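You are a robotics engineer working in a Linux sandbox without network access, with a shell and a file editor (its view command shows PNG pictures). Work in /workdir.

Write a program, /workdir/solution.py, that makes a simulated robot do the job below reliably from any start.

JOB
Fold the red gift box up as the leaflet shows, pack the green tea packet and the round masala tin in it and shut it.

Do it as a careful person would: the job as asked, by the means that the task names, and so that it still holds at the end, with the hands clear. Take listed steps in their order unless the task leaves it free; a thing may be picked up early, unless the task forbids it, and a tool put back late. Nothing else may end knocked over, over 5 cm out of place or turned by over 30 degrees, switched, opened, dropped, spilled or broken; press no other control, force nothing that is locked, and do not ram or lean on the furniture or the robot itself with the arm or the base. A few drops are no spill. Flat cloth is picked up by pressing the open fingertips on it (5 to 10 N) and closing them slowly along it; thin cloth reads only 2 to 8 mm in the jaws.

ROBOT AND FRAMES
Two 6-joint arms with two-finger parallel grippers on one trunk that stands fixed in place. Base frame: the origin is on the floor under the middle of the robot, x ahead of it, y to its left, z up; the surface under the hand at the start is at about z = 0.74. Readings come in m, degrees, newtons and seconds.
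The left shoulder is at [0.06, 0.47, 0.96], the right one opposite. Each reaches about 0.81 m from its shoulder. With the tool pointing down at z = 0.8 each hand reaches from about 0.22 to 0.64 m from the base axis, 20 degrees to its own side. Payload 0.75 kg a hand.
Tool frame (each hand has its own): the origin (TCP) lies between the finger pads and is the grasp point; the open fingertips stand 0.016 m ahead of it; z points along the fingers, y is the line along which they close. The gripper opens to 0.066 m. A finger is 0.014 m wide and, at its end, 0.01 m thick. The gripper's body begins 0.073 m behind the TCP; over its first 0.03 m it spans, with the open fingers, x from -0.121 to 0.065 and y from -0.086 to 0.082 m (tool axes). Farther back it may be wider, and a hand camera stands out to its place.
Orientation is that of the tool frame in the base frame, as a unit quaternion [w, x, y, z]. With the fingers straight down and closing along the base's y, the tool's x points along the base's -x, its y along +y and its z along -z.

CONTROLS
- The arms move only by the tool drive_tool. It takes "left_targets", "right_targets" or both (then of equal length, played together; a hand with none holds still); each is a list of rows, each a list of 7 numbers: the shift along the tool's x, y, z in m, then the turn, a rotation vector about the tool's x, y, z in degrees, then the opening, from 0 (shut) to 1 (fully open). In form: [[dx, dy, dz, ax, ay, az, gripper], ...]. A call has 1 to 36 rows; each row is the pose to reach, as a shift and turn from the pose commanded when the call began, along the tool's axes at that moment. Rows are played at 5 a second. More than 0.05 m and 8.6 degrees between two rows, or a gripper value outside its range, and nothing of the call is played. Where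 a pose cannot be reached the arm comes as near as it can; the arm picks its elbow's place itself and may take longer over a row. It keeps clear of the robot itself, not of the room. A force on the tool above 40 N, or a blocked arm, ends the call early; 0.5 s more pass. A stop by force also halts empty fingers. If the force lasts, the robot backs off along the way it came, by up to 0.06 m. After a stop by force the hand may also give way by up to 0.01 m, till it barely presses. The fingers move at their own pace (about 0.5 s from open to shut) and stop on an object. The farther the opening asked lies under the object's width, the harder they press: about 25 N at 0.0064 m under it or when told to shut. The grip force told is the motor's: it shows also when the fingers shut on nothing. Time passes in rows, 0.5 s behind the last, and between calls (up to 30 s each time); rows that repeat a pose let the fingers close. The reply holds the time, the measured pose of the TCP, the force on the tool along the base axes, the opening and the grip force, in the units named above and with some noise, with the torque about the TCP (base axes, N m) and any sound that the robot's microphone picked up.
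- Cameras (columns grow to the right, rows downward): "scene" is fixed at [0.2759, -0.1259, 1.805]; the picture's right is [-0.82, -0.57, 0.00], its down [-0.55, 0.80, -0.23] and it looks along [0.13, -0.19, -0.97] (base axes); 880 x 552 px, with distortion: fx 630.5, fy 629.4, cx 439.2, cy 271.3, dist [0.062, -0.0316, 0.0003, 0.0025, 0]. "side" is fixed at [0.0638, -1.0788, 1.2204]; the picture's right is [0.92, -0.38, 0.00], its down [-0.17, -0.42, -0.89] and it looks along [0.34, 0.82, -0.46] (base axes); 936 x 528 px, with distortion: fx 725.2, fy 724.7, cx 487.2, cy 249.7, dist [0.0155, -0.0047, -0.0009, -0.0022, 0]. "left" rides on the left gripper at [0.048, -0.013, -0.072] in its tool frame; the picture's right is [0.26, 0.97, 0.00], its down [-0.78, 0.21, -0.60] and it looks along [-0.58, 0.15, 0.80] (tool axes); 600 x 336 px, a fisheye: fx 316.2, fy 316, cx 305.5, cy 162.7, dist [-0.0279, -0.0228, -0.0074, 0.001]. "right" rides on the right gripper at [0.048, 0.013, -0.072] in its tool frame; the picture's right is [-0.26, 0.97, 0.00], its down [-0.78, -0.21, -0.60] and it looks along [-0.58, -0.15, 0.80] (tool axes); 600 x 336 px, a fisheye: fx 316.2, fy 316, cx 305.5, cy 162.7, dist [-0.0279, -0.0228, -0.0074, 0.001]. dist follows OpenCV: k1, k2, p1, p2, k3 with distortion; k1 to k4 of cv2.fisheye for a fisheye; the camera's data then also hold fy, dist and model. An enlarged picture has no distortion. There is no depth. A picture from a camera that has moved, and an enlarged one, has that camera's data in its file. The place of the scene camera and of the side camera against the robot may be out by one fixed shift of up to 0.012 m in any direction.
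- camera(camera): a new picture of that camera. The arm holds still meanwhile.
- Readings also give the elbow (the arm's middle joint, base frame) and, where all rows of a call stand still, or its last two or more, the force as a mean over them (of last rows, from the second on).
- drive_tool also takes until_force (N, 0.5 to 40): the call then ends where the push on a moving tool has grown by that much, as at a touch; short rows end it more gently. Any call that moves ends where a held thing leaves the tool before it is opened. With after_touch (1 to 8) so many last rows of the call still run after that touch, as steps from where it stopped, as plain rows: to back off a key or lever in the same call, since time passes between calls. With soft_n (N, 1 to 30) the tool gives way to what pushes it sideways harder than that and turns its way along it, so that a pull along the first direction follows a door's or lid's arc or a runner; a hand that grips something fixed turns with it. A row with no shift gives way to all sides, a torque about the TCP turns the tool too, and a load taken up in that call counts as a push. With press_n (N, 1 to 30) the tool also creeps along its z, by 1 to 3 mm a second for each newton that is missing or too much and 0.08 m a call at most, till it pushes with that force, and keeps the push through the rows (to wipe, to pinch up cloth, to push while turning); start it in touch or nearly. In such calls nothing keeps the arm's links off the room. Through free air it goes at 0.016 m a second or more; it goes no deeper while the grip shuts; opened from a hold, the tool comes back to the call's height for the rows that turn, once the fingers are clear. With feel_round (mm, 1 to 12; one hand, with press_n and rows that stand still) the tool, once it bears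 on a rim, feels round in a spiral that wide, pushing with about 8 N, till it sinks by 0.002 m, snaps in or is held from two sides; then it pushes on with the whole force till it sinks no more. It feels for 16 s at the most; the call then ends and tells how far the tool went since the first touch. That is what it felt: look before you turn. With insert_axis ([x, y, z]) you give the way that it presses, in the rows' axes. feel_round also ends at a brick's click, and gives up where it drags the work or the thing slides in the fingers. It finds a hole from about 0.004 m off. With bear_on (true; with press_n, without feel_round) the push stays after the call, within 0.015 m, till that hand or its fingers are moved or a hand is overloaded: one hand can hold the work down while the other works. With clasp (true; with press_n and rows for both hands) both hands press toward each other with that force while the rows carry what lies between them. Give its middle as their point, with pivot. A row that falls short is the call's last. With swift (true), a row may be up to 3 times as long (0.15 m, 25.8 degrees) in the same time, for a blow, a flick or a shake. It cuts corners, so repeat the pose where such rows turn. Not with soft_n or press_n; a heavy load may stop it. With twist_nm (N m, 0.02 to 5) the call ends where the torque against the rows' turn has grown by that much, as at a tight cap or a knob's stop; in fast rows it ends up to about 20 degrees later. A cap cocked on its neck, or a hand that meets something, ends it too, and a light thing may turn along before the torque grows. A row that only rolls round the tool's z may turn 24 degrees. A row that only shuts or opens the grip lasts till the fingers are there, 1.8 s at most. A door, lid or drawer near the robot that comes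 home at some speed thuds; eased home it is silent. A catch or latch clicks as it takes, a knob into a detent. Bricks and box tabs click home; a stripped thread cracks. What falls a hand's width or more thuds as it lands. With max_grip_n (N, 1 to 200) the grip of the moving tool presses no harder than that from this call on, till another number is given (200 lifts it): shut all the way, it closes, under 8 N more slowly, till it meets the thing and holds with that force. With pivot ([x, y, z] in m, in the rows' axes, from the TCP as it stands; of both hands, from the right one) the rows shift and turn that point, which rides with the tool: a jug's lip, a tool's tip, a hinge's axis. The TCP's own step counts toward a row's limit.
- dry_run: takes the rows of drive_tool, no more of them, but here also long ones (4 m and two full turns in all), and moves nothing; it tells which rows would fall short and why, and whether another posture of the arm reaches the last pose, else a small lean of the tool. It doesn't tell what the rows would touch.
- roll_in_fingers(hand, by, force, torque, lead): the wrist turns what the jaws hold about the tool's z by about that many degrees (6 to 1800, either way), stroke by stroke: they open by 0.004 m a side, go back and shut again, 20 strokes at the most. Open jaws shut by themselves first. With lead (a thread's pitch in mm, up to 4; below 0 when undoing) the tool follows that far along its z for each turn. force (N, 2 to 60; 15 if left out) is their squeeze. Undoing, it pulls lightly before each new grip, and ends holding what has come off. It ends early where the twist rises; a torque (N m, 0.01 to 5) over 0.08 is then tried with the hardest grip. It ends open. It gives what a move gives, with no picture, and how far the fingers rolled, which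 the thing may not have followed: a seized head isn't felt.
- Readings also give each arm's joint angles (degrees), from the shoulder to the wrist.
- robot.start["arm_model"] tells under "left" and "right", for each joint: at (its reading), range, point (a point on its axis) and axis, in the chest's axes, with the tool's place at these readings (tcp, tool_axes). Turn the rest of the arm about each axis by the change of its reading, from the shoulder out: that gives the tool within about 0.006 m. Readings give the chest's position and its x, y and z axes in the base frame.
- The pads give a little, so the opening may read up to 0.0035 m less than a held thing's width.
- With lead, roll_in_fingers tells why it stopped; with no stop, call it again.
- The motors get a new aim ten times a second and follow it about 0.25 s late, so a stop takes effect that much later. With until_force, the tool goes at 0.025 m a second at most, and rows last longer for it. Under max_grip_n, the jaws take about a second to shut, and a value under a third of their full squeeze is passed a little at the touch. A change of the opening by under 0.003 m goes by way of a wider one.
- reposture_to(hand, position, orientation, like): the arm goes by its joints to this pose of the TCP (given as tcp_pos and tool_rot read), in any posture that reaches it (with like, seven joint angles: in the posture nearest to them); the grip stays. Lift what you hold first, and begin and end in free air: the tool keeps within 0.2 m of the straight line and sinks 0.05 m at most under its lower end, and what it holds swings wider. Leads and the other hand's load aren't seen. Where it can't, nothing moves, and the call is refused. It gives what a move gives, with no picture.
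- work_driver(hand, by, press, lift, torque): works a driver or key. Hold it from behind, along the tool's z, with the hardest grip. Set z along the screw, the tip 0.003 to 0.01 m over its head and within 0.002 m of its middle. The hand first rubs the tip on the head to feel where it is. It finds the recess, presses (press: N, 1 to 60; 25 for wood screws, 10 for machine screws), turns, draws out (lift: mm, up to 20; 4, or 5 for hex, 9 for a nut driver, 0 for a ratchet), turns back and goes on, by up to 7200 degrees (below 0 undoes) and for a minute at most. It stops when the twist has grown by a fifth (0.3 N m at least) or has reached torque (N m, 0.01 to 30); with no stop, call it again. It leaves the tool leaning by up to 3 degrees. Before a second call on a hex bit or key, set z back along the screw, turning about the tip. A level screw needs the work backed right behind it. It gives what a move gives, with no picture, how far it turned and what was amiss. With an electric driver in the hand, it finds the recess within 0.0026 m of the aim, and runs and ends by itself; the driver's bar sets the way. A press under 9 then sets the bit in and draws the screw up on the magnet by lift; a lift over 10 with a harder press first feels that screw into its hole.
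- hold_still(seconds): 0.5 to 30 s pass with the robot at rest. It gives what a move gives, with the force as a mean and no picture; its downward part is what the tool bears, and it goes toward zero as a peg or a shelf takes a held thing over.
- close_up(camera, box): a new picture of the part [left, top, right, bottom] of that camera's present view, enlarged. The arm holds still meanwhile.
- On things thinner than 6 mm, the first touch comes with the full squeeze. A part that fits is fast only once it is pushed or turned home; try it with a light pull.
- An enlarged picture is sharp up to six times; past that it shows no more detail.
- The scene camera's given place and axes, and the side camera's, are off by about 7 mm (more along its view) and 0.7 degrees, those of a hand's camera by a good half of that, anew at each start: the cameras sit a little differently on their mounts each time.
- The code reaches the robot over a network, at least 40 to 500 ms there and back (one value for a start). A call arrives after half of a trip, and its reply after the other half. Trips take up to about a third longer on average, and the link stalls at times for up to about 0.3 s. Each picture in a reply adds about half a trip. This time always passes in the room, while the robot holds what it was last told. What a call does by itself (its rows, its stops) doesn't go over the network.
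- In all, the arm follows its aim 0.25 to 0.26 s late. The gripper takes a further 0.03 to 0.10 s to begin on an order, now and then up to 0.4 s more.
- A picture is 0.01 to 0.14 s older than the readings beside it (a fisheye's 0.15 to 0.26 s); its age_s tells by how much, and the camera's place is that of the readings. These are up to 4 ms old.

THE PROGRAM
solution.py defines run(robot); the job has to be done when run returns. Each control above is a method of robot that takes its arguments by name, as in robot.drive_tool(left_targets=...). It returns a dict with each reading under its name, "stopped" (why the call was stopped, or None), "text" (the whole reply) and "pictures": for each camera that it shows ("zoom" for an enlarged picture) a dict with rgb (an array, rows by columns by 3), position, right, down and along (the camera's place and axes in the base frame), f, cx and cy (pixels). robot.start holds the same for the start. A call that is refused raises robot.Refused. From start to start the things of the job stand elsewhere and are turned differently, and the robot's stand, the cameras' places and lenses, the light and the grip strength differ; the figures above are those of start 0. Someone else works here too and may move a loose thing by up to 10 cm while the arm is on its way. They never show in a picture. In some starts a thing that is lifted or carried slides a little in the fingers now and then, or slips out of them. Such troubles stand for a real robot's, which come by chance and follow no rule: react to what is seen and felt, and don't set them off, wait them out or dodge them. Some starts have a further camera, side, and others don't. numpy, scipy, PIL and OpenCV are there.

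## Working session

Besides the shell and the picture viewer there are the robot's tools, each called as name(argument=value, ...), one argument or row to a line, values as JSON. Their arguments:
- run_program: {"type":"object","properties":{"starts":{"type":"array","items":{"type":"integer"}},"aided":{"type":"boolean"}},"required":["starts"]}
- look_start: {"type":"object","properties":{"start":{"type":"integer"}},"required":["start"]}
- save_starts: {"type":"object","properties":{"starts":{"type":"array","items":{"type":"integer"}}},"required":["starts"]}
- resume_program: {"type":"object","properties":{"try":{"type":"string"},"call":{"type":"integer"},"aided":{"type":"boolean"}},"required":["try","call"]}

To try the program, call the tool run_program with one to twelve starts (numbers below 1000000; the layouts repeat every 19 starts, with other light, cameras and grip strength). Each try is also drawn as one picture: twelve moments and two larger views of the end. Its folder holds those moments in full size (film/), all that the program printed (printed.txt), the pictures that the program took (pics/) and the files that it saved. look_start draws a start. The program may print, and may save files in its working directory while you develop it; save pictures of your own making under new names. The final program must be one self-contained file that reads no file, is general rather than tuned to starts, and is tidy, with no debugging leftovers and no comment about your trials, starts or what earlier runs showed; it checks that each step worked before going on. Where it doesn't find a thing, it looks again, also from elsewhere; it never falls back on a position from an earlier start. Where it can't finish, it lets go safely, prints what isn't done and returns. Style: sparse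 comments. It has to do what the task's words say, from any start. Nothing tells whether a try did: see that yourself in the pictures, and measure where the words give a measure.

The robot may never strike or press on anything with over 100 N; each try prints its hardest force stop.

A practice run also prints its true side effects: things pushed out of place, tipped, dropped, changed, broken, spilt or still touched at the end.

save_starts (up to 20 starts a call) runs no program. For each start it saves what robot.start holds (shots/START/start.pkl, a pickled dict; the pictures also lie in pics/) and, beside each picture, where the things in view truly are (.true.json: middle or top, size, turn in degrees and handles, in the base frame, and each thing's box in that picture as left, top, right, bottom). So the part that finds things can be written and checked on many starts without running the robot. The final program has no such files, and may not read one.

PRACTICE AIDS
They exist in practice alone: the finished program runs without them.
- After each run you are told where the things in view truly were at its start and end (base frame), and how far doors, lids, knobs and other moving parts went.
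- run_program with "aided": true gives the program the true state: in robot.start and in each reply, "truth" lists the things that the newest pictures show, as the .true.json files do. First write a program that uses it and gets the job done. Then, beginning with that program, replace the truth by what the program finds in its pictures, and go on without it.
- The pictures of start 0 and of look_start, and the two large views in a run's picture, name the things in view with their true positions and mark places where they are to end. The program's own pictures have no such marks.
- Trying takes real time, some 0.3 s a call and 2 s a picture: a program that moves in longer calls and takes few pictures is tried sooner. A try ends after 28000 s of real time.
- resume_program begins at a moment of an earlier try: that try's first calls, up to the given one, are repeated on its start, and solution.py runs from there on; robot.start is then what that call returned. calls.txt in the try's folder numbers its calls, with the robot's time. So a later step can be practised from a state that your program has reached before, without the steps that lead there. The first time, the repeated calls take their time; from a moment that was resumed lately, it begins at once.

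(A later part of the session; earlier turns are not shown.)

run_program(
  starts=[4,10,15,16],
  aided=true,
)

```text
start 4: the program ran to its end; ended at 594 s after 323 calls; force stops 0; side effects: none; picture: runs/078_start4/film.png
truly, at the start (base frame, m): red gift box middle [0.424, -0.071, 0.747], turned -139.0 degrees; green tea packet middle [0.298, 0.289, 0.754], turned -87.0 degrees; red gift box inside top [0.426, -0.074, 0.748], turned -139.0 degrees; round masala tin middle [0.539, 0.296, 0.754], turned 106.0 degrees; red gift box right front ear middle [0.287, -0.078, 0.747], turned to -0.0 degrees (shut 90.0, open 0.0); red gift box left front ear middle [0.452, 0.063, 0.747], turned to -0.0 degrees (shut 90.0, open 0.0); red gift box right outer wall middle [0.336, -0.146, 0.747], turned to 0.0 degrees (shut 90.0, open 0.0); red gift box right wall top middle [0.312, -0.166, 0.747], turned to -0.0 degrees (shut 90.0, open 0.0); red gift box front wall middle [0.369, -0.007, 0.747], turned to 0.0 degrees (shut 90.0, open 0.0); red gift box right inner wall middle [0.289, -0.186, 0.747], turned to -0.0 degrees (shut 90.0, open 0.0); red gift box right back ear middle [0.396, -0.205, 0.747], turned to 0.0 degrees (shut 90.0, open 0.0); grey work board middle [0.453, -0.003, 0.743], turned -91.0 degrees; red gift box left wall top middle [0.535, 0.024, 0.747], turned to -0.0 degrees (shut 90.0, open 0.0); red gift box left outer wall middle [0.511, 0.004, 0.747], turned to 0.0 degrees (shut 90.0, open 0.0); red gift box left inner wall middle [0.558, 0.044, 0.747], turned to -0.0 degrees (shut 90.0, open 0.0); red gift box back wall middle [0.479, -0.136, 0.747], turned to -0.0 degrees (shut 90.0, open 0.0)
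truly, at the end (base frame, m): red gift box middle [0.372, -0.141, 0.747], turned -72.0 degrees; green tea packet middle [0.298, 0.289, 0.754], turned -87.0 degrees; red gift box inside top [0.376, -0.14, 0.748], turned -72.0 degrees; round masala tin middle [0.539, 0.296, 0.754], turned 106.0 degrees; red gift box right front ear middle [0.326, -0.269, 0.747], turned to 0.0 degrees (shut 90.0, open 0.0); red gift box front wall middle [0.291, -0.167, 0.747], turned to 0.2 degrees (shut 90.0, open 0.0); red gift box right outer wall middle [0.407, -0.25, 0.747], turned to 0.0 degrees (shut 90.0, open 0.0); red gift box right wall top middle [0.417, -0.28, 0.747], turned to 0.0 degrees (shut 90.0, open 0.0); red gift box right inner wall middle [0.426, -0.31, 0.747], turned to -0.0 degrees (shut 90.0, open 0.0); red gift box right back ear middle [0.485, -0.218, 0.747], turned to 0.0 degrees (shut 90.0, open 0.0); red gift box left front ear middle [0.259, -0.064, 0.747], turned to 0.0 degrees (shut 90.0, open 0.0); red gift box back wall middle [0.453, -0.115, 0.747], turned to 0.0 degrees (shut 90.0, open 0.0); red gift box left outer wall middle [0.337, -0.032, 0.747], turned to -0.0 degrees (shut 90.0, open 0.0); red gift box left wall top middle [0.327, -0.002, 0.747], turned to 0.0 degrees (shut 90.0, open 0.0); red gift box left back ear middle [0.418, -0.013, 0.747], turned to 0.1 degrees (shut 90.0, open 0.0); red gift box right lid wing middle [0.565, -0.183, 0.747], turned to 0.1 degrees (shut 90.0, open 0.0)
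truly, parts that move: red gift box right front ear turns from 90 (shut) to 0 (open) degrees: -0 at the start, -0 to -0 on the way, 0 at the end; red gift box left front ear turns from 90 (shut) to 0 (open) degrees: -0 at the start, -0 to -0 on the way, 0 at the end; red gift box right outer wall turns from 90 (shut) to 0 (open) degrees: 0 at the start, 0 to 0.1 on the way, 0 at the end; red gift box right wall top turns from 90 (shut) to 0 (open) degrees: -0 at the start, -0 to -0 on the way, 0 at the end; red gift box front wall turns from 90 (shut) to 0 (open) degrees: 0 at the start, 0 to 0.2 on the way, 0.2 at the end; red gift box right inner wall turns from 90 (shut) to 0 (open) degrees: -0 at the start, -0 to -0 on the way, -0 at the end; red gift box right back ear turns from 90 (shut) to 0 (open) degrees: 0 at the start, 0 to 0.1 on the way, 0 at the end; red gift box left wall top turns from 90 (shut) to 0 (open) degrees: -0 at the start, -0 to 0.1 on the way, 0 at the end

start 10: the program ran to its end; ended at 1419 s after 741 calls; force stops 2, the hardest at 40 N; side effects: none; picture: runs/078_start10/film.png
truly, at the start (base frame, m): red gift box middle [0.303, -0.187, 0.747], turned -158.0 degrees; green tea packet middle [0.579, 0.129, 0.754], turned 48.0 degrees; red gift box inside top [0.305, -0.191, 0.748], turned -158.0 degrees; round masala tin middle [0.47, 0.064, 0.754], turned -68.0 degrees; grey work board middle [0.371, -0.204, 0.743], turned -135.0 degrees; red gift box left outer wall middle [0.41, -0.144, 0.747], turned to 0.0 degrees (shut 90.0, open 0.0); red gift box back wall middle [0.335, -0.266, 0.747], turned to -0.0 degrees (shut 90.0, open 0.0); red gift box left back ear middle [0.435, -0.224, 0.747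], turned to 0.0 degrees (shut 90.0, open 0.0); red gift box left wall top middle [0.439, -0.133, 0.747], turned to -0.0 degrees (shut 90.0, open 0.0); red gift box left inner wall middle [0.468, -0.121, 0.747], turned to -0.0 degrees (shut 90.0, open 0.0); red gift box left front ear middle [0.372, -0.07, 0.747], turned to -0.0 degrees (shut 90.0, open 0.0); red gift box front wall middle [0.272, -0.109, 0.747], turned to 0.0 degrees (shut 90.0, open 0.0); red gift box left lid wing middle [0.459, -0.308, 0.747], turned to 0.0 degrees (shut 90.0, open 0.0); red gift box lid middle [0.367, -0.344, 0.747], turned to -0.0 degrees (shut 90.0, open 0.0); red gift box right back ear middle [0.234, -0.305, 0.747], turned to 0.0 degrees (shut 90.0, open 0.0); red gift box right outer wall middle [0.197, -0.23, 0.747], turned to 0.0 degrees (shut 90.0, open 0.0)
truly, at the end (base frame, m): red gift box middle [0.41, -0.13, 0.747], turned 91.0 degrees; green tea packet middle [0.579, 0.129, 0.754], turned 48.0 degrees; red gift box inside top [0.406, -0.13, 0.748], turned 91.0 degrees; round masala tin middle [0.458, 0.116, 0.754], turned -68.0 degrees; red gift box left lid wing middle [0.324, -0.231, 0.857], turned to 0.5 degrees (shut 90.0, open 0.0); red gift box left inner wall middle [0.413, -0.261, 0.822], turned to 36.2 degrees (shut 90.0, open 0.0); red gift box left wall top middle [0.413, -0.257, 0.792], turned to 1.4 degrees (shut 90.0, open 0.0); yellow napkin middle [0.343, -0.681, 0.754]; red gift box tuck flap middle [0.3, -0.132, 0.933], turned to -0.0 degrees (shut 90.0, open 0.0); red gift box left back ear middle [0.371, -0.219, 0.78], turned to 78.7 degrees (shut 90.0, open 0.0); red gift box left outer wall middle [0.412, -0.235, 0.769], turned to 47.5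 degrees (shut 90.0, open 0.0); red gift box lid middle [0.322, -0.132, 0.855], turned to 0.1 degrees (shut 90.0, open 0.0); red gift box left front ear middle [0.45, -0.213, 0.779], turned to 88.5 degrees (shut 90.0, open 0.0); grey work board middle [0.371, -0.205, 0.743], turned -135.0 degrees; leaflet middle [0.639, -0.426, 0.873], turned -134.0 degrees; red gift box back wall middle [0.346, -0.131, 0.775], turned to 73.6 degrees (shut 90.0, open 0.0)
truly, parts that move: red gift box left outer wall turns from 90 (shut) to 0 (open) degrees: 0 at the start, -20.2 to 93.8 on the way, 47.5 at the end; red gift box back wall turns from 90 (shut) to 0 (open) degrees: -0 at the start, -0.2 to 145.5 on the way, 73.6 at the end; red gift box left back ear turns from 90 (shut) to 0 (open) degrees: 0 at the start, -10.6 to 135.9 on the way, 78.7 at the end; red gift box left wall top turns from 90 (shut) to 0 (open) degrees: -0 at the start, -5.1 to 8.6 on the way, 1.4 at the end; red gift box left inner wall turns from 90 (shut) to 0 (open) degrees: -0 at the start, -0 to 88.4 on the way, 36.2 at the end; red gift box left front ear turns from 90 (shut) to 0 (open) degrees: -0 at the start, -32.6 to 151.6 on the way, 88.5 at the end; red gift box front wall turns from 90 (shut) to 0 (open) degrees: 0 at the start, -0.7 to 144.8 on the way, 77.8 at the end; red gift box left lid wing turns from 90 (shut) to 0 (open) degrees: 0 at the start, 0 to 2.4 on the way, 0.5 at the end
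Stopped: it didn't come out right. Not done: the left side wall, the right side wall, packing the tin, making room for the tea, packing the tea, the left wing, the right wing, the tuck flap, shutting the lid.

start 15: the program ran to its end; ended at 499 s after 328 calls; force stops 0; side effects: none; picture: runs/078_start15/film.png
truly, at the start (base frame, m): red gift box middle [0.458, -0.163, 0.747], turned 153.0 degrees; green tea packet middle [0.392, 0.211, 0.754], turned 59.0 degrees; red gift box inside top [0.456, -0.166, 0.748], turned 153.0 degrees; round masala tin middle [0.31, 0.088, 0.754], turned 177.0 degrees; red gift box back wall middle [0.418, -0.238, 0.747], turned to -0.0 degrees (shut 90.0, open 0.0); red gift box right back ear middle [0.323, -0.187, 0.747], turned to 0.0 degrees (shut 90.0, open 0.0); red gift box lid middle [0.38, -0.313, 0.747], turned to -0.0 degrees (shut 90.0, open 0.0); grey work board middle [0.453, -0.165, 0.743], turned -89.0 degrees; red gift box right lid wing middle [0.291, -0.269, 0.747], turned to 0.0 degrees (shut 90.0, open 0.0); red gift box right outer wall middle [0.355, -0.11, 0.747], turned to 0.0 degrees (shut 90.0, open 0.0); red gift box left back ear middle [0.515, -0.287, 0.747], turned to 0.0 degrees (shut 90.0, open 0.0); red gift box right wall top middle [0.328, -0.096, 0.747], turned to -0.0 degrees (shut 90.0, open 0.0); red gift box left lid wing middle [0.467, -0.36, 0.747], turned to 0.0 degrees (shut 90.0, open 0.0); red gift box right front ear middle [0.4, -0.039, 0.747], turned to -0.0 degrees (shut 90.0, open 0.0); red gift box tuck flap middle [0.343, -0.384, 0.747], turned to -0.0 degrees (shut 90.0, open 0.0); red gift box left outer wall middle [0.56, -0.216, 0.747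], turned to 0.0 degrees (shut 90.0, open 0.0)
truly, at the end (base frame, m): red gift box middle [0.387, -0.162, 0.747], turned -79.0 degrees; green tea packet middle [0.393, 0.211, 0.754], turned 59.0 degrees; red gift box inside top [0.391, -0.161, 0.748], turned -79.0 degrees; round masala tin middle [0.31, 0.088, 0.754], turned 177.0 degrees; red gift box front wall middle [0.304, -0.179, 0.747], turned to 0.2 degrees (shut 90.0, open 0.0); red gift box right front ear middle [0.327, -0.285, 0.747], turned to 0.0 degrees (shut 90.0, open 0.0); red gift box right outer wall middle [0.41, -0.275, 0.747], turned to 0.0 degrees (shut 90.0, open 0.0); red gift box left front ear middle [0.284, -0.073, 0.747], turned to 0.1 degrees (shut 90.0, open 0.0); red gift box right wall top middle [0.416, -0.306, 0.747], turned to 0.0 degrees (shut 90.0, open 0.0); red gift box right inner wall middle [0.422, -0.336, 0.747], turned to 0.1 degrees (shut 90.0, open 0.0); grey work board middle [0.453, -0.165, 0.743], turned -89.0 degrees; red gift box left outer wall middle [0.364, -0.05, 0.747], turned to 0.0 degrees (shut 90.0, open 0.0); red gift box back wall middle [0.47, -0.145, 0.747], turned to 0.0 degrees (shut 90.0, open 0.0); red gift box right back ear middle [0.49, -0.252, 0.747], turned to 0.1 degrees (shut 90.0, open 0.0); red gift box left wall top middle [0.358, -0.019, 0.747], turned to 0.0 degrees (shut 90.0, open 0.0); red gift box left back ear middle [0.447, -0.04, 0.747], turned to 0.1 degrees (shut 90.0, open 0.0)
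truly, parts that move: red gift box back wall turns from 90 (shut) to 0 (open) degrees: -0 at the start, -0 to 0.1 on the way, 0 at the end; red gift box right back ear turns from 90 (shut) to 0 (open) degrees: 0 at the start, 0 to 0.1 on the way, 0.1 at the end; red gift box lid turns from 90 (shut) to 0 (open) degrees: -0 at the start, -0.1 to -0 on the way, -0 at the end; red gift box right lid wing turns from 90 (shut) to 0 (open) degrees: 0 at the start, 0 to 0.1 on the way, 0.1 at the end; red gift box right outer wall turns from 90 (shut) to 0 (open) degrees: 0 at the start, 0 to 0.2 on the way, 0 at the end; red gift box left back ear turns from 90 (shut) to 0 (open) degrees: 0 at the start, 0 to 0.2 on the way, 0.1 at the end; red gift box right wall top turns from 90 (shut) to 0 (open) degrees: -0 at the start, -0.1 to -0 on the way, 0 at the end; red gift box left lid wing turns from 90 (shut) to 0 (open) degrees: 0 at the start, 0 to 0 on the way, 0 at the end

start 16: the program ran to its end; ended at 469 s after 329 calls; force stops 0; side effects: none; picture: runs/078_start16/film.png
truly, at the start (base frame, m): red gift box middle [0.384, -0.132, 0.747], turned -90.0 degrees; green tea packet middle [0.448, 0.246, 0.754], turned 20.0 degrees; red gift box inside top [0.388, -0.132, 0.748], turned -90.0 degrees; round masala tin middle [0.346, 0.259, 0.754], turned 31.0 degrees; red gift box front wall middle [0.299, -0.132, 0.747], turned to 0.0 degrees (shut 90.0, open 0.0); red gift box right front ear middle [0.301, -0.24, 0.747], turned to -0.0 degrees (shut 90.0, open 0.0); red gift box left front ear middle [0.301, -0.024, 0.747], turned to -0.0 degrees (shut 90.0, open 0.0); red gift box left inner wall middle [0.384, 0.045, 0.747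], turned to -0.0 degrees (shut 90.0, open 0.0); red gift box right outer wall middle [0.384, -0.247, 0.747], turned to 0.0 degrees (shut 90.0, open 0.0); red gift box left outer wall middle [0.384, -0.017, 0.747], turned to 0.0 degrees (shut 90.0, open 0.0); grey work board middle [0.457, -0.132, 0.743], turned -90.0 degrees; red gift box back wall middle [0.469, -0.132, 0.747], turned to -0.0 degrees (shut 90.0, open 0.0); red gift box left wall top middle [0.384, 0.014, 0.747], turned to -0.0 degrees (shut 90.0, open 0.0); red gift box right wall top middle [0.384, -0.278, 0.747], turned to -0.0 degrees (shut 90.0, open 0.0); red gift box right back ear middle [0.467, -0.24, 0.747], turned to 0.0 degrees (shut 90.0, open 0.0); red gift box left back ear middle [0.467, -0.024, 0.747], turned to 0.0 degrees (shut 90.0, open 0.0)
truly, at the end (base frame, m): red gift box middle [0.374, -0.141, 0.747], turned -72.0 degrees; green tea packet middle [0.448, 0.246, 0.754], turned 20.0 degrees; red gift box inside top [0.378, -0.14, 0.748], turned -72.0 degrees; round masala tin middle [0.346, 0.259, 0.754], turned 31.0 degrees; red gift box right front ear middle [0.327, -0.269, 0.747], turned to 0.0 degrees (shut 90.0, open 0.0); red gift box front wall middle [0.293, -0.167, 0.747], turned to 0.2 degrees (shut 90.0, open 0.0); red gift box right outer wall middle [0.409, -0.251, 0.747], turned to 0.0 degrees (shut 90.0, open 0.0); red gift box right wall top middle [0.418, -0.28, 0.747], turned to -0.0 degrees (shut 90.0, open 0.0); red gift box right inner wall middle [0.428, -0.31, 0.747], turned to -0.0 degrees (shut 90.0, open 0.0); red gift box right back ear middle [0.486, -0.219, 0.747], turned to 0.0 degrees (shut 90.0, open 0.0); red gift box left front ear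 middle [0.262, -0.063, 0.747], turned to 0.0 degrees (shut 90.0, open 0.0); grey work board middle [0.457, -0.132, 0.743], turned -90.0 degrees; red gift box back wall middle [0.455, -0.115, 0.747], turned to 0.0 degrees (shut 90.0, open 0.0); red gift box left outer wall middle [0.339, -0.032, 0.747], turned to 0.0 degrees (shut 90.0, open 0.0); red gift box left wall top middle [0.329, -0.002, 0.747], turned to 0.0 degrees (shut 90.0, open 0.0); red gift box left back ear middle [0.421, -0.013, 0.747], turned to 0.0 degrees (shut 90.0, open 0.0)
truly, parts that move: red gift box front wall turns from 90 (shut) to 0 (open) degrees: 0 at the start, 0 to 0.2 on the way, 0.2 at the end; red gift box right front ear turns from 90 (shut) to 0 (open) degrees: -0 at the start, -0 to -0 on the way, 0 at the end; red gift box left front ear turns from 90 (shut) to 0 (open) degrees: -0 at the start, -0 to -0 on the way, 0 at the end; red gift box left inner wall turns from 90 (shut) to 0 (open) degrees: -0 at the start, -0 to -0 on the way, -0 at the end; red gift box right outer wall turns from 90 (shut) to 0 (open) degrees: 0 at the start, 0 to 0 on the way, 0 at the end; red gift box left outer wall turns from 90 (shut) to 0 (open) degrees: 0 at the start, 0 to 0.2 on the way, 0 at the end; red gift box back wall turns from 90 (shut) to 0 (open) degrees: -0 at the start, -0 to -0 on the way, 0 at the end; red gift box left wall top turns from 90 (shut) to 0 (open) degrees: -0 at the start, -0 to -0 on the way, 0 at the end
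```

```bash
cd /workdir; for n in 4 16; do echo == $n; cut -c1-170 runs/078_start$n/log.txt | head -30; done; echo == 10; cut -c1-190 runs/078_start10/log.txt
```

```text
== 4
WARM /workdir/calib/4.pkl
STEP 1 clear_place call 6 t11
   thing 8 mas 480 0 score 0.54 err [-2.5  2.   0. ]
   thing 9 mas 24 0 score 0.96 err [-2.4  0.8  0. ]
   thing 11 tea 480 0 score 0.70 err [-2.8  0.2 -0.9]
   thing 12 tea 24 0 score 1.00 err [-2.  -1.  -0.9]
STEP 2 get_ready left call 12 t19
STEP 3 raise_wall front call 12 t19
   thing 13 mas 120 0 score 0.53 err [-2.3  1.6  0. ]
   thing 13 tea 120 0 score 0.71 err [-2.5  0.5 -0.9]
  slide 13 right [0. 0. 3.] 0 [   0.425   -0.069 -139.07 ] [  0.375  -0.14  -60.   ]
   glance 17 t38 463/470 e -0.2 0.3 -0.0  
   look 28 t62 70/487 NOHOLD e 22.1 -47.4 52.8 FIXED | 
  slid off by [ 18.4  26.8 -55. ]
   thing 29 mas 120 0 score 0.53 err [-2.2  1.7  0. ]
   thing 29 tea 120 0 score 0.70 err [-3.   0.7 -0.9]
  slide 29 right [0. 0. 3.] 0 [   0.393   -0.113 -115.023] [  0.375  -0.14  -60.   ]
   glance 33 t72 457/464 e 0.1 1.3 0.2  
   look 43 t92 71/472 NOHOLD e 19.9 -38.6 55.7 FIXED | 
  slid off by [  5.4   8.8 -49. ]
   thing 44 mas 120 0 score 0.53 err [-2.7  1.8  0. ]
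   thing 44 tea 120 0 score 0.69 err [-2.9  0.2 -0.9]
  slide 44 right [0. 0. 3.] 0 [   0.38    -0.131 -109.023] [  0.375  -0.14  -60.   ]
   glance 48 t102 453/463 e -0.5 0.9 0.6  
   look 57 t120 63/449 NOHOLD e 20.7 -37.7 56.1 FIXED | 
  slid off by [  2.4   3.8 -46. ]
   thing 58 mas 120 0 score 0.53 err [-2.6  1.9  0. ]
   thing 58 tea 120 0 score 0.70 err [-2.8  0.3 -0.9]
  slide 58 right [0. 0. 3.] 0 [   0.377   -0.136 -106.023] [  0.375  -0.14  -60.   ]
   glance 62 t129 454/463 e -0.2 1.4 0.8  
== 16
WARM /workdir/calib/16.pkl
STEP 1 clear_place call 6 t9
   thing 8 mas 480 0 score 0.79 err [0.7 1.8 0. ]
   thing 9 mas 24 0 score 0.95 err [ 0.2 -0.1  0. ]
   thing 11 tea 480 0 score 0.64 err [ 1.4  0.1 -1.1]
   thing 12 tea 24 0 score 1.00 err [ 0.2 -0.4 -0.2]
STEP 2 get_ready left call 12 t16
STEP 3 raise_wall front call 12 t16
   thing 13 mas 120 0 score 0.79 err [1.  1.4 0. ]
   thing 13 tea 120 0 score 0.67 err [ 1.   0.4 -1.1]
  slide 13 right [0. 0. 3.] 0 [  0.386  -0.128 -89.614] [  0.375  -0.14  -60.   ]
   glance 17 t33 409/418 e 0.4 -0.4 0.1  
   look 27 t47 71/500 NOHOLD e 48.6 10.5 29.1 FIXED | 
  slid off by [  7.3   8.5 -27.7]
   thing 28 mas 120 0 score 0.77 err [1.2 1.5 0. ]
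   thing 28 tea 120 0 score 0.66 err [ 1.2 -0.1 -1.1]
  slide 28 right [0. 0. 3.] 0 [  0.382  -0.131 -87.669] [  0.375  -0.14  -60.   ]
   glance 32 t55 419/422 e 0.2 -0.2 0.1  
   look 42 t69 516/520 e -0.5 -0.1 0.5  | 
  slid off by [  5.2   7.  -26.2]
   thing 43 mas 120 0 score 0.79 err [0.7 1.6 0. ]
   thing 43 tea 120 0 score 0.67 err [ 0.7  0.  -1.1]
  slide 43 right [0. 0. 3.] 0 [  0.38   -0.133 -86.212] [  0.375  -0.14  -60.   ]
   glance 47 t76 414/419 e 0.1 -0.4 0.5  
   look 56 t90 512/515 e -0.2 0.3 0.2  | 
  slid off by [  4.6   5.7 -25.5]
   thing 57 mas 120 0 score 0.79 err [0.8 1.7 0. ]
   thing 57 tea 120 0 score 0.67 err [ 0.8  0.1 -1.1]
  slide 57 right [0. 0. 3.] 0 [  0.38   -0.134 -85.51 ] [  0.375  -0.14  -60.   ]
   glance 61 t97 417/421 e 0.3 -0.1 0.2  
== 10
WARM /workdir/calib/10.pkl
STEP 1 clear_place call 6 t8
   thing 8 mas 480 0 score 0.69 err [ 0.4 -1.   0. ]
   thing 9 mas 24 0 score 0.99 err [-0.1 -0.9  0. ]
   thing 11 tea 480 0 score 0.70 err [-0.9 -1.5 -0.6]
   thing 12 tea 24 0 score 1.00 err [-0.8 -0.  -0.6]
   thing 17 mas 42 0 score 1.00 err [-0.   1.2  0. ]
   thing 35 tea 120 0 score 0.69 err [-0.7 -1.2 -0.6]
   thing 35 mas 120 0 score 0.66 err [ 0.1 -1.7  0. ]
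STEP 1 clear_place call 35 t60
STEP 2 get_ready left call 35 t60
STEP 3 raise_wall front call 35 t60
   thing 36 tea 120 0 score 0.68 err [-0.5 -1.7  0.4]
   thing 36 mas 120 0 score 0.66 err [ 0.3 -1.6  0. ]
  slide 36 right [0. 0. 3.] 0 [   0.307   -0.189 -158.268] [   0.3    -0.16 -270.  ]
   glance 41 t74 285/341 e -0.2 -0.1 -0.0  
   look 53 t94 41/415 NOHOLD e -12.6 14.0 -96.9 FIXED | 
  slid off by [-24.9 -21.4 108.7]
   thing 54 tea 120 0 score 0.69 err [-1.  -1.5 -0.6]
   thing 54 mas 120 0 score 0.65 err [-0.2 -1.5  0. ]
  slide 54 right [-125.    0.    3.] 0 [   0.275   -0.181 -161.27 ] [   0.3    -0.16 -270.  ]
   glance 58 t104 209/276 e -0.2 -0.6 0.2  
   look 69 t126 48/472 NOHOLD e -7.1 -71.5 -66.2 FIXED | 
  slid off by [-76.9 -38.2  53.7]
   thing 70 tea 120 0 score 0.71 err [-0.9 -1.3 -0.6]
   thing 70 mas 120 0 score 0.65 err [-0.1 -2.   0. ]
  slide 70 right [-125.    0.    3.] 0 [   0.223   -0.198 -216.27 ] [   0.3    -0.16 -270.  ]
   glance 76 t142 178/335 NOHOLD e 0.2 -0.6 0.0  
   look 85 t158 43/450 NOHOLD e -22.2 -47.4 -51.4 FIXED | 
  slid off by [-84.  -44.2  38.7]
   glance 89 t162 165/341 NOHOLD e 0.3 -1.2 0.4  
   look 109 t191 213/446 NOHOLD e 0.8 -0.0 -0.5 fe-+28 FIXED | 
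STEP 3 raise_wall front call 109 t191
   glance 113 t196 173/347 NOHOLD e 0.4 -0.6 -0.5  
   look 132 t224 213/445 NOHOLD e 1.0 -0.3 -0.4 fe-+28 FIXED | 
STEP 3 raise_wall front call 132 t224
   glance 136 t228 163/333 NOHOLD e 0.7 -0.9 -0.5  
   look 157 t257 217/447 NOHOLD e 1.1 -0.3 -0.3 fe-+27 FIXED | 
STEP 3 raise_wall front call 157 t257
   glance 161 t261 167/338 NOHOLD e 0.6 -0.4 -0.3  
   look 177 t287 263/447 e 1.1 -0.5 -0.0  | fe-30
STEP 3 raise_wall front call 177 t287
   thing 178 tea 120 0 score 0.70 err [-0.8 -1.8  0.4]
   thing 178 mas 120 0 score 0.66 err [ 0.  -1.9  0. ]
  slide 178 right [-125.    0.    3.] 0 [   0.219   -0.201 -231.297] [   0.33   -0.12 -292.5 ]
   glance 182 t294 212/378 e 0.7 -0.7 -0.0  
  STOP 187 stopped in row 26 (right hand): the force on the tool passed its limit at 40 N (the readings are from after th
  TROUBLE 188 a hand was stopped ['raise_wall', 'bring', 'slide', 'slide', 'move']
   look 195 t312 26/457 NOHOLD e -29.4 -97.1 -33.9 FIXED | fe-30
STEP 3 raise_wall front call 195 t312
   thing 196 tea 120 0 score 0.71 err [-0.7 -1.7  0.4]
   thing 196 mas 120 0 score 0.66 err [ 0.2 -1.8  0. ]
  slide 196 right [-125.    0.    3.] 0 [   0.22    -0.201 -231.27 ] [   0.33   -0.12 -292.5 ]
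   glance 200 t320 211/376 e 0.7 -0.4 0.2  
  STOP 206 stopped in row 26 (right hand): the force on the tool passed its limit at 40 N (the readings are from after th
  TROUBLE 207 a hand was stopped ['raise_wall', 'bring', 'slide', 'slide', 'move']
   look 214 t339 28/426 NOHOLD e -25.9 -65.1 -42.5 FIXED | fe-30
STEP 3 raise_wall front call 214 t339
   thing 215 tea 120 0 score 0.69 err [-0.5 -1.5  0.4]
   thing 215 mas 120 0 score 0.65 err [-0.3 -1.7  0. ]
  slide 215 right [-125.    0.    3.] 0 [   0.223   -0.198 -231.27 ] [   0.33   -0.12 -292.5 ]
   glance 219 t347 214/380 e 0.1 -0.5 -0.5  
   look 230 t364 19/391 NOHOLD e 26.3 -95.5 -43.0 FIXED | fe-30
  slid off by [-101.9  -72.2   63.2]
   glance 235 t372 222/387 e 0.5 -1.1 -0.3  
   look 249 t404 251/476 NOHOLD e 0.6 0.0 -0.3 f-14 fe++4 FIXED | f85 fe+-4 fe--4
STEP 3 raise_wall front call 249 t404
STEP 4 raise_wall back call 249 t404
   thing 250 tea 120 0 score 0.70 err [-1.  -1.3 -0.6]
   thing 250 mas 120 0 score 0.66 err [-0.2 -1.6  0. ]
  slide 250 right [ 28. -59.  38.] 0 [   0.231   -0.19  -232.576] [   0.3   -0.2 -195. ]
   glance 255 t418 159/408 NOHOLD e 0.1 -0.0 -0.2  
   look 266 t434 404/576 e 0.1 -0.9 -0.4  | f84 fe+-4 fe--4
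  slid off by [ 1.1 -0.6  0.3]
   thing 267 tea 120 0 score 0.69 err [-0.9 -1.8  0.4]
   thing 267 mas 120 0 score 0.66 err [-0.1 -1.5  0. ]
  slide 267 right [ 28. -60.  38.] 0 [   0.301   -0.201 -194.651] [  0.3   -0.16 -90.  ]
   glance 271 t441 336/429 e -0.4 -0.7 -0.4  
   look 283 t459 428/449 e -0.7 -0.1 -0.2  | f81 fe+-4 fe--4
  slid off by [-0.8  2.2  0.5]
   glance 288 t466 384/405 e -0.2 0.3 -0.2  
   look 307 t494 389/440 e -0.5 0.2 0.2  | f81 fe+-4 be+33 fe--4
STEP 4 raise_wall back call 307 t494
   glance 313 t506 427/482 e -0.4 0.4 0.2  
   look 327 t541 376/422 e -0.7 -0.2 0.1  | f81 b83 fe+-4 be+4 fe--4 be--11
STEP 4 raise_wall back call 327 t541
STEP 5 crease_side 1 call 327 t541
   thing 328 tea 120 0 score 0.70 err [-0.8 -1.7  0.4]
   thing 328 mas 120 0 score 0.65 err [ 0. -2.  0.]
  slide 328 right [ 28. -62.  38.] 0 [  0.293  -0.154 -85.209] [   0.375   -0.14  -105.   ]
   glance 335 t560 326/370 e -0.4 -0.7 0.0  
   look 346 t575 477/504 e -0.0 -0.3 0.2  | f80 b82 fe+-4 be+4 fe--4
  slid off by [ 0.1  2.2 -0.1]
   glance 351 t583 340/367 e 0.2 -1.1 0.1  
   look 367 t609 440/472 e 0.3 -0.3 -0.1 r++7 i+-6  | f80 b82 fe+-4 be+4 i+26 fe--4
STEP 5 crease_side 1 call 367 t609
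STEP 6 fold_ear back 1 call 367 t609
   glance 372 t619 346/375 e -1.3 0.1 -0.1 r++7 i+-6  
   glance 384 t633 272/292 e -0.6 -0.3 -0.0 r++7 i+-6  
  TROUBLE 392 the right hand has no free way ['fold_ear', 'look', 'look', 'travel', 'route']
   look 402 t672 462/509 e -0.8 -0.6 0.0 o+-3 r++9  | f80 b81 fe+-4 be+82 i+20 fe--4
STEP 6 fold_ear back 1 call 402 t672
STEP 7 fold_ear front 1 call 402 t672
   glance 407 t683 338/366 e -1.5 0.0 -0.1  
   glance 419 t697 340/368 e -0.8 -0.2 -0.2 r++8  
   look 431 t724 342/370 e -0.1 -0.2 0.1 fe+-86 r++7 FIXED | f85 b81 fe+89 be+82 i+20 fe--4
STEP 7 fold_ear front 1 call 431 t724
STEP 8 crease_side -1 call 431 t724
   thing 435 tea 120 0 score 0.70 err [-0.7 -1.6  0.4]
   thing 435 mas 120 0 score 0.64 err [ 0.2 -1.9  0. ]
  slide 435 right [ 28. -59.  38.] 0 [   0.374   -0.139 -106.158] [   0.39   -0.14 -277.5 ]
   glance 439 t740 363/375 e -0.2 -0.3 0.1  
   look 449 t759 401/426 e -0.0 1.3 -0.5  | f84 b80 fe+89 be+82 i+20 fe--4
  slid off by [ 0.1 -1.9 -0.3]
   glance 454 t767 362/378 e 0.1 0.3 -0.5  
   look 472 t794 437/468 e 0.2 0.4 0.1 r-+8 i--7  | f84 b80 fe+89 be+82 i+20 fe--4 i-27
STEP 8 crease_side -1 call 472 t794
STEP 9 fold_ear back -1 call 472 t794
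   glance 477 t803 445/493 e 0.1 0.4 0.1  
   glance 492 t823 289/319 e -0.0 1.2 0.1 r-+8 i--7  
   look 501 t842 329/376 e 0.6 0.4 -0.3 r-+14 i--16  | f84 b79 fe+89 be+82 i+20 fe--4 be-79 i-40
STEP 9 fold_ear back -1 call 501 t842
STEP 10 fold_ear front -1 call 501 t842
   glance 506 t854 296/319 e 0.3 0.5 -0.3 be-+14 r-+14 i--16 FIXED 
   look 520 t884 352/422 e -0.4 -0.4 -0.0  | f85 b79 fe+89 be+82 i+20 fe-88 be-79 i-40
STEP 10 fold_ear front -1 call 520 t884
STEP 11 roll_side -1 call 520 t884
   glance 525 t894 301/329 e 1.1 -0.1 0.1  
   look 543 t934 436/517 e 0.7 -0.1 0.1 i--20 FIXED | f85 b79 fe+89 be+82 i+20 fe-88 be-79 i-39
STEP 11 roll_side -1 call 543 t934
   glance 548 t952 315/365 e 1.6 -0.6 0.3 r-+20 FIXED 
   look 562 t980 312/371 e -0.2 0.6 0.1 be-+14 FIXED | f85 b79 fe+89 be+82 i+20 fe-88 be-76 i-39
STEP 11 roll_side -1 call 562 t980
   glance 567 t995 286/317 e 1.1 0.5 0.1 r-+16 i--25 FIXED 
   look 585 t1034 435/491 e 0.2 0.6 0.0 i--19 FIXED | f85 b79 fe+89 be+82 i+20 fe-88 be-76 i-38
STEP 11 roll_side -1 call 585 t1034
   glance 590 t1050 312/373 e 1.0 0.3 0.2 r-+20 FIXED 
   look 604 t1078 309/363 e -0.5 0.1 0.0 be-+15 FIXED | f84 b79 fe+89 be+82 i+20 fe-88 be-75 i-38
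STEP 11 roll_side -1 call 604 t1078
   glance 609 t1092 294/322 e 0.2 -0.0 0.1 r-+20 i--19  
   look 628 t1132 273/444 e 1.9 0.3 0.2 o+-4 o-+12 FIXED | f82 b79 fe+89 be+82 o+4 i+20 fe-88 be-75 o--13 i-38
STEP 11 roll_side -1 call 628 t1132
   glance 633 t1148 251/323 e 2.5 0.8 0.3 o-+7 r-+17 i--22  
   look 652 t1188 381/442 e 2.0 0.7 0.3 o-+5  | f82 b79 fe+89 be+82 i+20 fe-87 be-75 o--5 i-38
STEP 11 roll_side -1 call 652 t1188
   glance 657 t1204 309/331 e 2.4 -1.3 0.5 o-+5 r-+15 i--24  
   look 673 t1241 394/459 e 0.7 0.8 0.3 i--20 FIXED | f82 b79 fe+89 be+82 i+20 fe-87 be-74 i-37
STEP 11 roll_side -1 call 673 t1241
   glance 678 t1256 301/332 e 1.6 0.1 0.4 r-+17 FIXED 
   look 696 t1295 394/453 e -0.1 -0.0 -0.4 fe-+5  | f80 b79 fe+89 be+82 i+20 fe-81 be-74 i-25
STEP 11 roll_side -1 call 696 t1295
   glance 701 t1310 304/329 e 1.1 -0.3 -0.2 fe-+5 r-+13 i--13  
   look 716 t1347 399/460 e 0.4 0.6 0.4 r-+14 i--13  | f80 b76 fe+88 be+82 i+20 fe-81 be-75 o-8 r--2 i-25
STEP 11 roll_side -1 call 716 t1347
   glance 721 t1362 315/340 e 0.3 0.3 0.5 r-+13 i--13  
   look 736 t1399 417/464 e 0.9 0.1 0.0 r-+18 i--17  | f78 b74 fe+88 be+82 i+21 fe-88 be-81 o-48 i-36
END 741 t1419 f78 b74 fe+88 be+82 i+21 fe-88 be-79 o-48 i-36
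```

```bash
cd /workdir && sed -n 1,75p runs/078_start16/trace.txt | cut -c1-120
```

```text
3 5 l 9 F 5 -2 2 w65.8/0  [0.384, -0.132] -90.0 
4 8 r 13 F 4 0 2 w66.0/0  [0.384, -0.132] -90.0 
5 9 . 0 F 4 0 2 w66.0/0  [0.384, -0.132] -90.0 
7 13 . 0 F 5 2 1 w66.0/0  [0.384, -0.132] -90.0 
10 16 . 0 F 2 2 2 w66.0/0  [0.384, -0.132] -90.0 
14 32 r 14 F -4 -5 1 w66.0/0  [0.384, -0.132] -90.0 
15 33 . 0 F -4 -4 1 w66.0/0  [0.384, -0.132] -90.0 
18 35 r 1 F 4 4 -4 w66.0/0  [0.384, -0.132] -90.0 
19 36 r 1 F 0 0 2 w66.0/0  [0.384, -0.132] -90.0 
20 37 r 4 F 0 2 3 w66.0/0  [0.384, -0.132] -90.0 
21 39 r 5 F 2 2 16 w65.8/0  [0.384, -0.132] -90.0 
22 42 r 12 F 1 3 11 w65.9/0  [0.379, -0.136] -88.0 
23 44 r 5 F -1 0 -4 w66.1/0  [0.38, -0.135] -88.0 
24 46 r 7 F 5 3 0 w66.1/0  [0.38, -0.135] -88.0 
25 47 . 0 F 4 3 0 w66.1/0  [0.38, -0.135] -88.0 
29 54 r 7 F -4 -4 1 w66.1/0  [0.38, -0.135] -88.0 
30 55 . 0 F -4 -4 2 w66.1/0  [0.38, -0.135] -88.0 
33 57 r 1 F 4 4 0 w66.1/0  [0.38, -0.135] -88.0 
34 58 r 1 F 0 1 -4 w66.1/0  [0.38, -0.135] -88.0 
35 59 r 4 F 1 1 2 w66.1/0  [0.38, -0.135] -88.0 
36 61 r 5 F 1 2 14 w65.9/0  [0.38, -0.135] -88.0 
37 64 r 11 F -1 1 13 w65.9/0  [0.376, -0.138] -87.0 
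38 65 r 5 F 0 0 -4 w66.1/0  [0.378, -0.137] -87.0 
39 68 r 7 F 6 3 0 w66.1/0  [0.378, -0.137] -87.0 
40 69 . 0 F 4 3 -1 w66.1/0  [0.378, -0.137] -87.0 
44 75 r 7 F -4 -6 1 w66.1/0  [0.378, -0.137] -87.0 
45 76 . 0 F -5 -4 1 w66.1/0  [0.378, -0.137] -87.0 
48 78 r 1 F 6 6 -2 w66.1/0  [0.378, -0.137] -87.0 
49 80 r 4 F 1 1 2 w66.1/0  [0.378, -0.137] -87.0 
50 81 r 5 F 4 3 16 w65.9/0  [0.378, -0.137] -87.0 
51 84 r 11 F -3 0 14 w65.6/0  [0.375, -0.139] -86.0 
52 86 r 5 F -1 -1 -4 w66.1/0  [0.377, -0.138] -86.0 
53 88 r 7 F 4 3 0 w66.1/0  [0.377, -0.138] -86.0 
54 90 . 0 F 4 2 -2 w66.1/0  [0.377, -0.138] -86.0 
58 96 r 7 F -4 -5 2 w66.1/0  [0.377, -0.138] -86.0 
59 97 . 0 F -3 -4 1 w66.1/0  [0.377, -0.138] -86.0 
62 99 r 1 F 5 6 -2 w66.1/0  [0.377, -0.138] -86.0 
63 100 r 1 F 0 0 2 w66.1/0  [0.377, -0.138] -86.0 
64 100 r 1 F -1 -1 2 w66.1/0  [0.377, -0.138] -86.0 
65 102 r 4 F 0 1 1 w66.1/0  [0.377, -0.138] -86.0 
66 104 r 5 F -1 1 20 w66.1/0  [0.377, -0.138] -86.0 
67 107 r 11 F -2 1 15 w65.4/0  [0.376, -0.139] -85.0 
68 108 r 5 F -1 0 -4 w66.2/0  [0.378, -0.138] -85.0 
69 111 r 7 F 6 4 0 w66.2/0  [0.378, -0.138] -85.0 
70 112 . 0 F 5 3 -1 w66.2/0  [0.378, -0.138] -85.0 
74 118 r 7 F -5 -5 2 w66.2/0  [0.378, -0.138] -85.0 
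75 119 . 0 F -4 -5 1 w66.2/0  [0.378, -0.138] -85.0 
78 121 r 1 F 4 6 -3 w66.2/0  [0.378, -0.138] -85.0 
79 122 r 1 F 5 6 -4 w66.2/0  [0.378, -0.138] -85.0 
80 123 r 4 F 1 0 2 w66.2/0  [0.378, -0.138] -85.0 
81 125 r 5 F -2 0 17 w65.7/0  [0.378, -0.138] -85.0 
82 128 r 10 F -1 0 15 w65.6/0  [0.374, -0.14] -83.0 
83 130 r 5 F -1 -1 -4 w66.3/0  [0.376, -0.138] -83.0 
84 132 r 7 F 4 4 0 w66.3/0  [0.376, -0.138] -83.0 
85 133 . 0 F 5 3 -1 w66.3/0  [0.376, -0.138] -83.0 
88 136 r 4 F -6 -2 0 w66.3/0  [0.376, -0.138] -83.0 
89 138 . 0 F -8 -1 0 w66.3/0  [0.376, -0.138] -83.0 
93 145 r 10 F 1 0 3 w66.3/0  [0.376, -0.138] -83.0 
94 146 . 0 F 0 1 2 w66.3/0  [0.376, -0.138] -83.0 
97 148 r 1 F 4 4 -2 w66.3/0  [0.376, -0.138] -83.0 
98 149 r 1 F 0 0 -4 w66.3/0  [0.376, -0.138] -83.0 
99 150 r 4 F 1 0 2 w66.3/0  [0.376, -0.138] -83.0 
100 152 r 5 F 2 2 14 w65.5/0  [0.376, -0.139] -83.0 
101 154 r 10 F -4 0 14 w65.7/0  [0.373, -0.141] -82.0 
102 156 r 5 F 0 1 -4 w65.9/0  [0.376, -0.139] -82.0 
103 159 r 7 F 4 3 -1 w65.9/0  [0.376, -0.139] -82.0 
104 160 . 0 F 4 1 0 w65.9/0  [0.376, -0.139] -82.0 
108 167 r 7 F -4 -5 2 w65.9/0  [0.376, -0.139] -82.0 
109 168 . 0 F -4 -5 2 w65.9/0  [0.376, -0.139] -82.0 
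112 170 r 1 F 4 6 -3 w65.9/0  [0.376, -0.139] -82.0 
113 171 r 1 F 4 6 -3 w65.9/0  [0.376, -0.139] -82.0 
114 172 r 4 F 0 1 3 w65.9/0  [0.376, -0.139] -82.0 
115 174 r 5 F 3 4 13 w65.8/0  [0.376, -0.139] -82.0 
116 177 r 9 F -4 -3 14 w65.6/0  [0.373, -0.142] -81.0 
117 178 r 5 F -1 0 -4 w65.8/0  [0.375, -0.14] -81.0 
```

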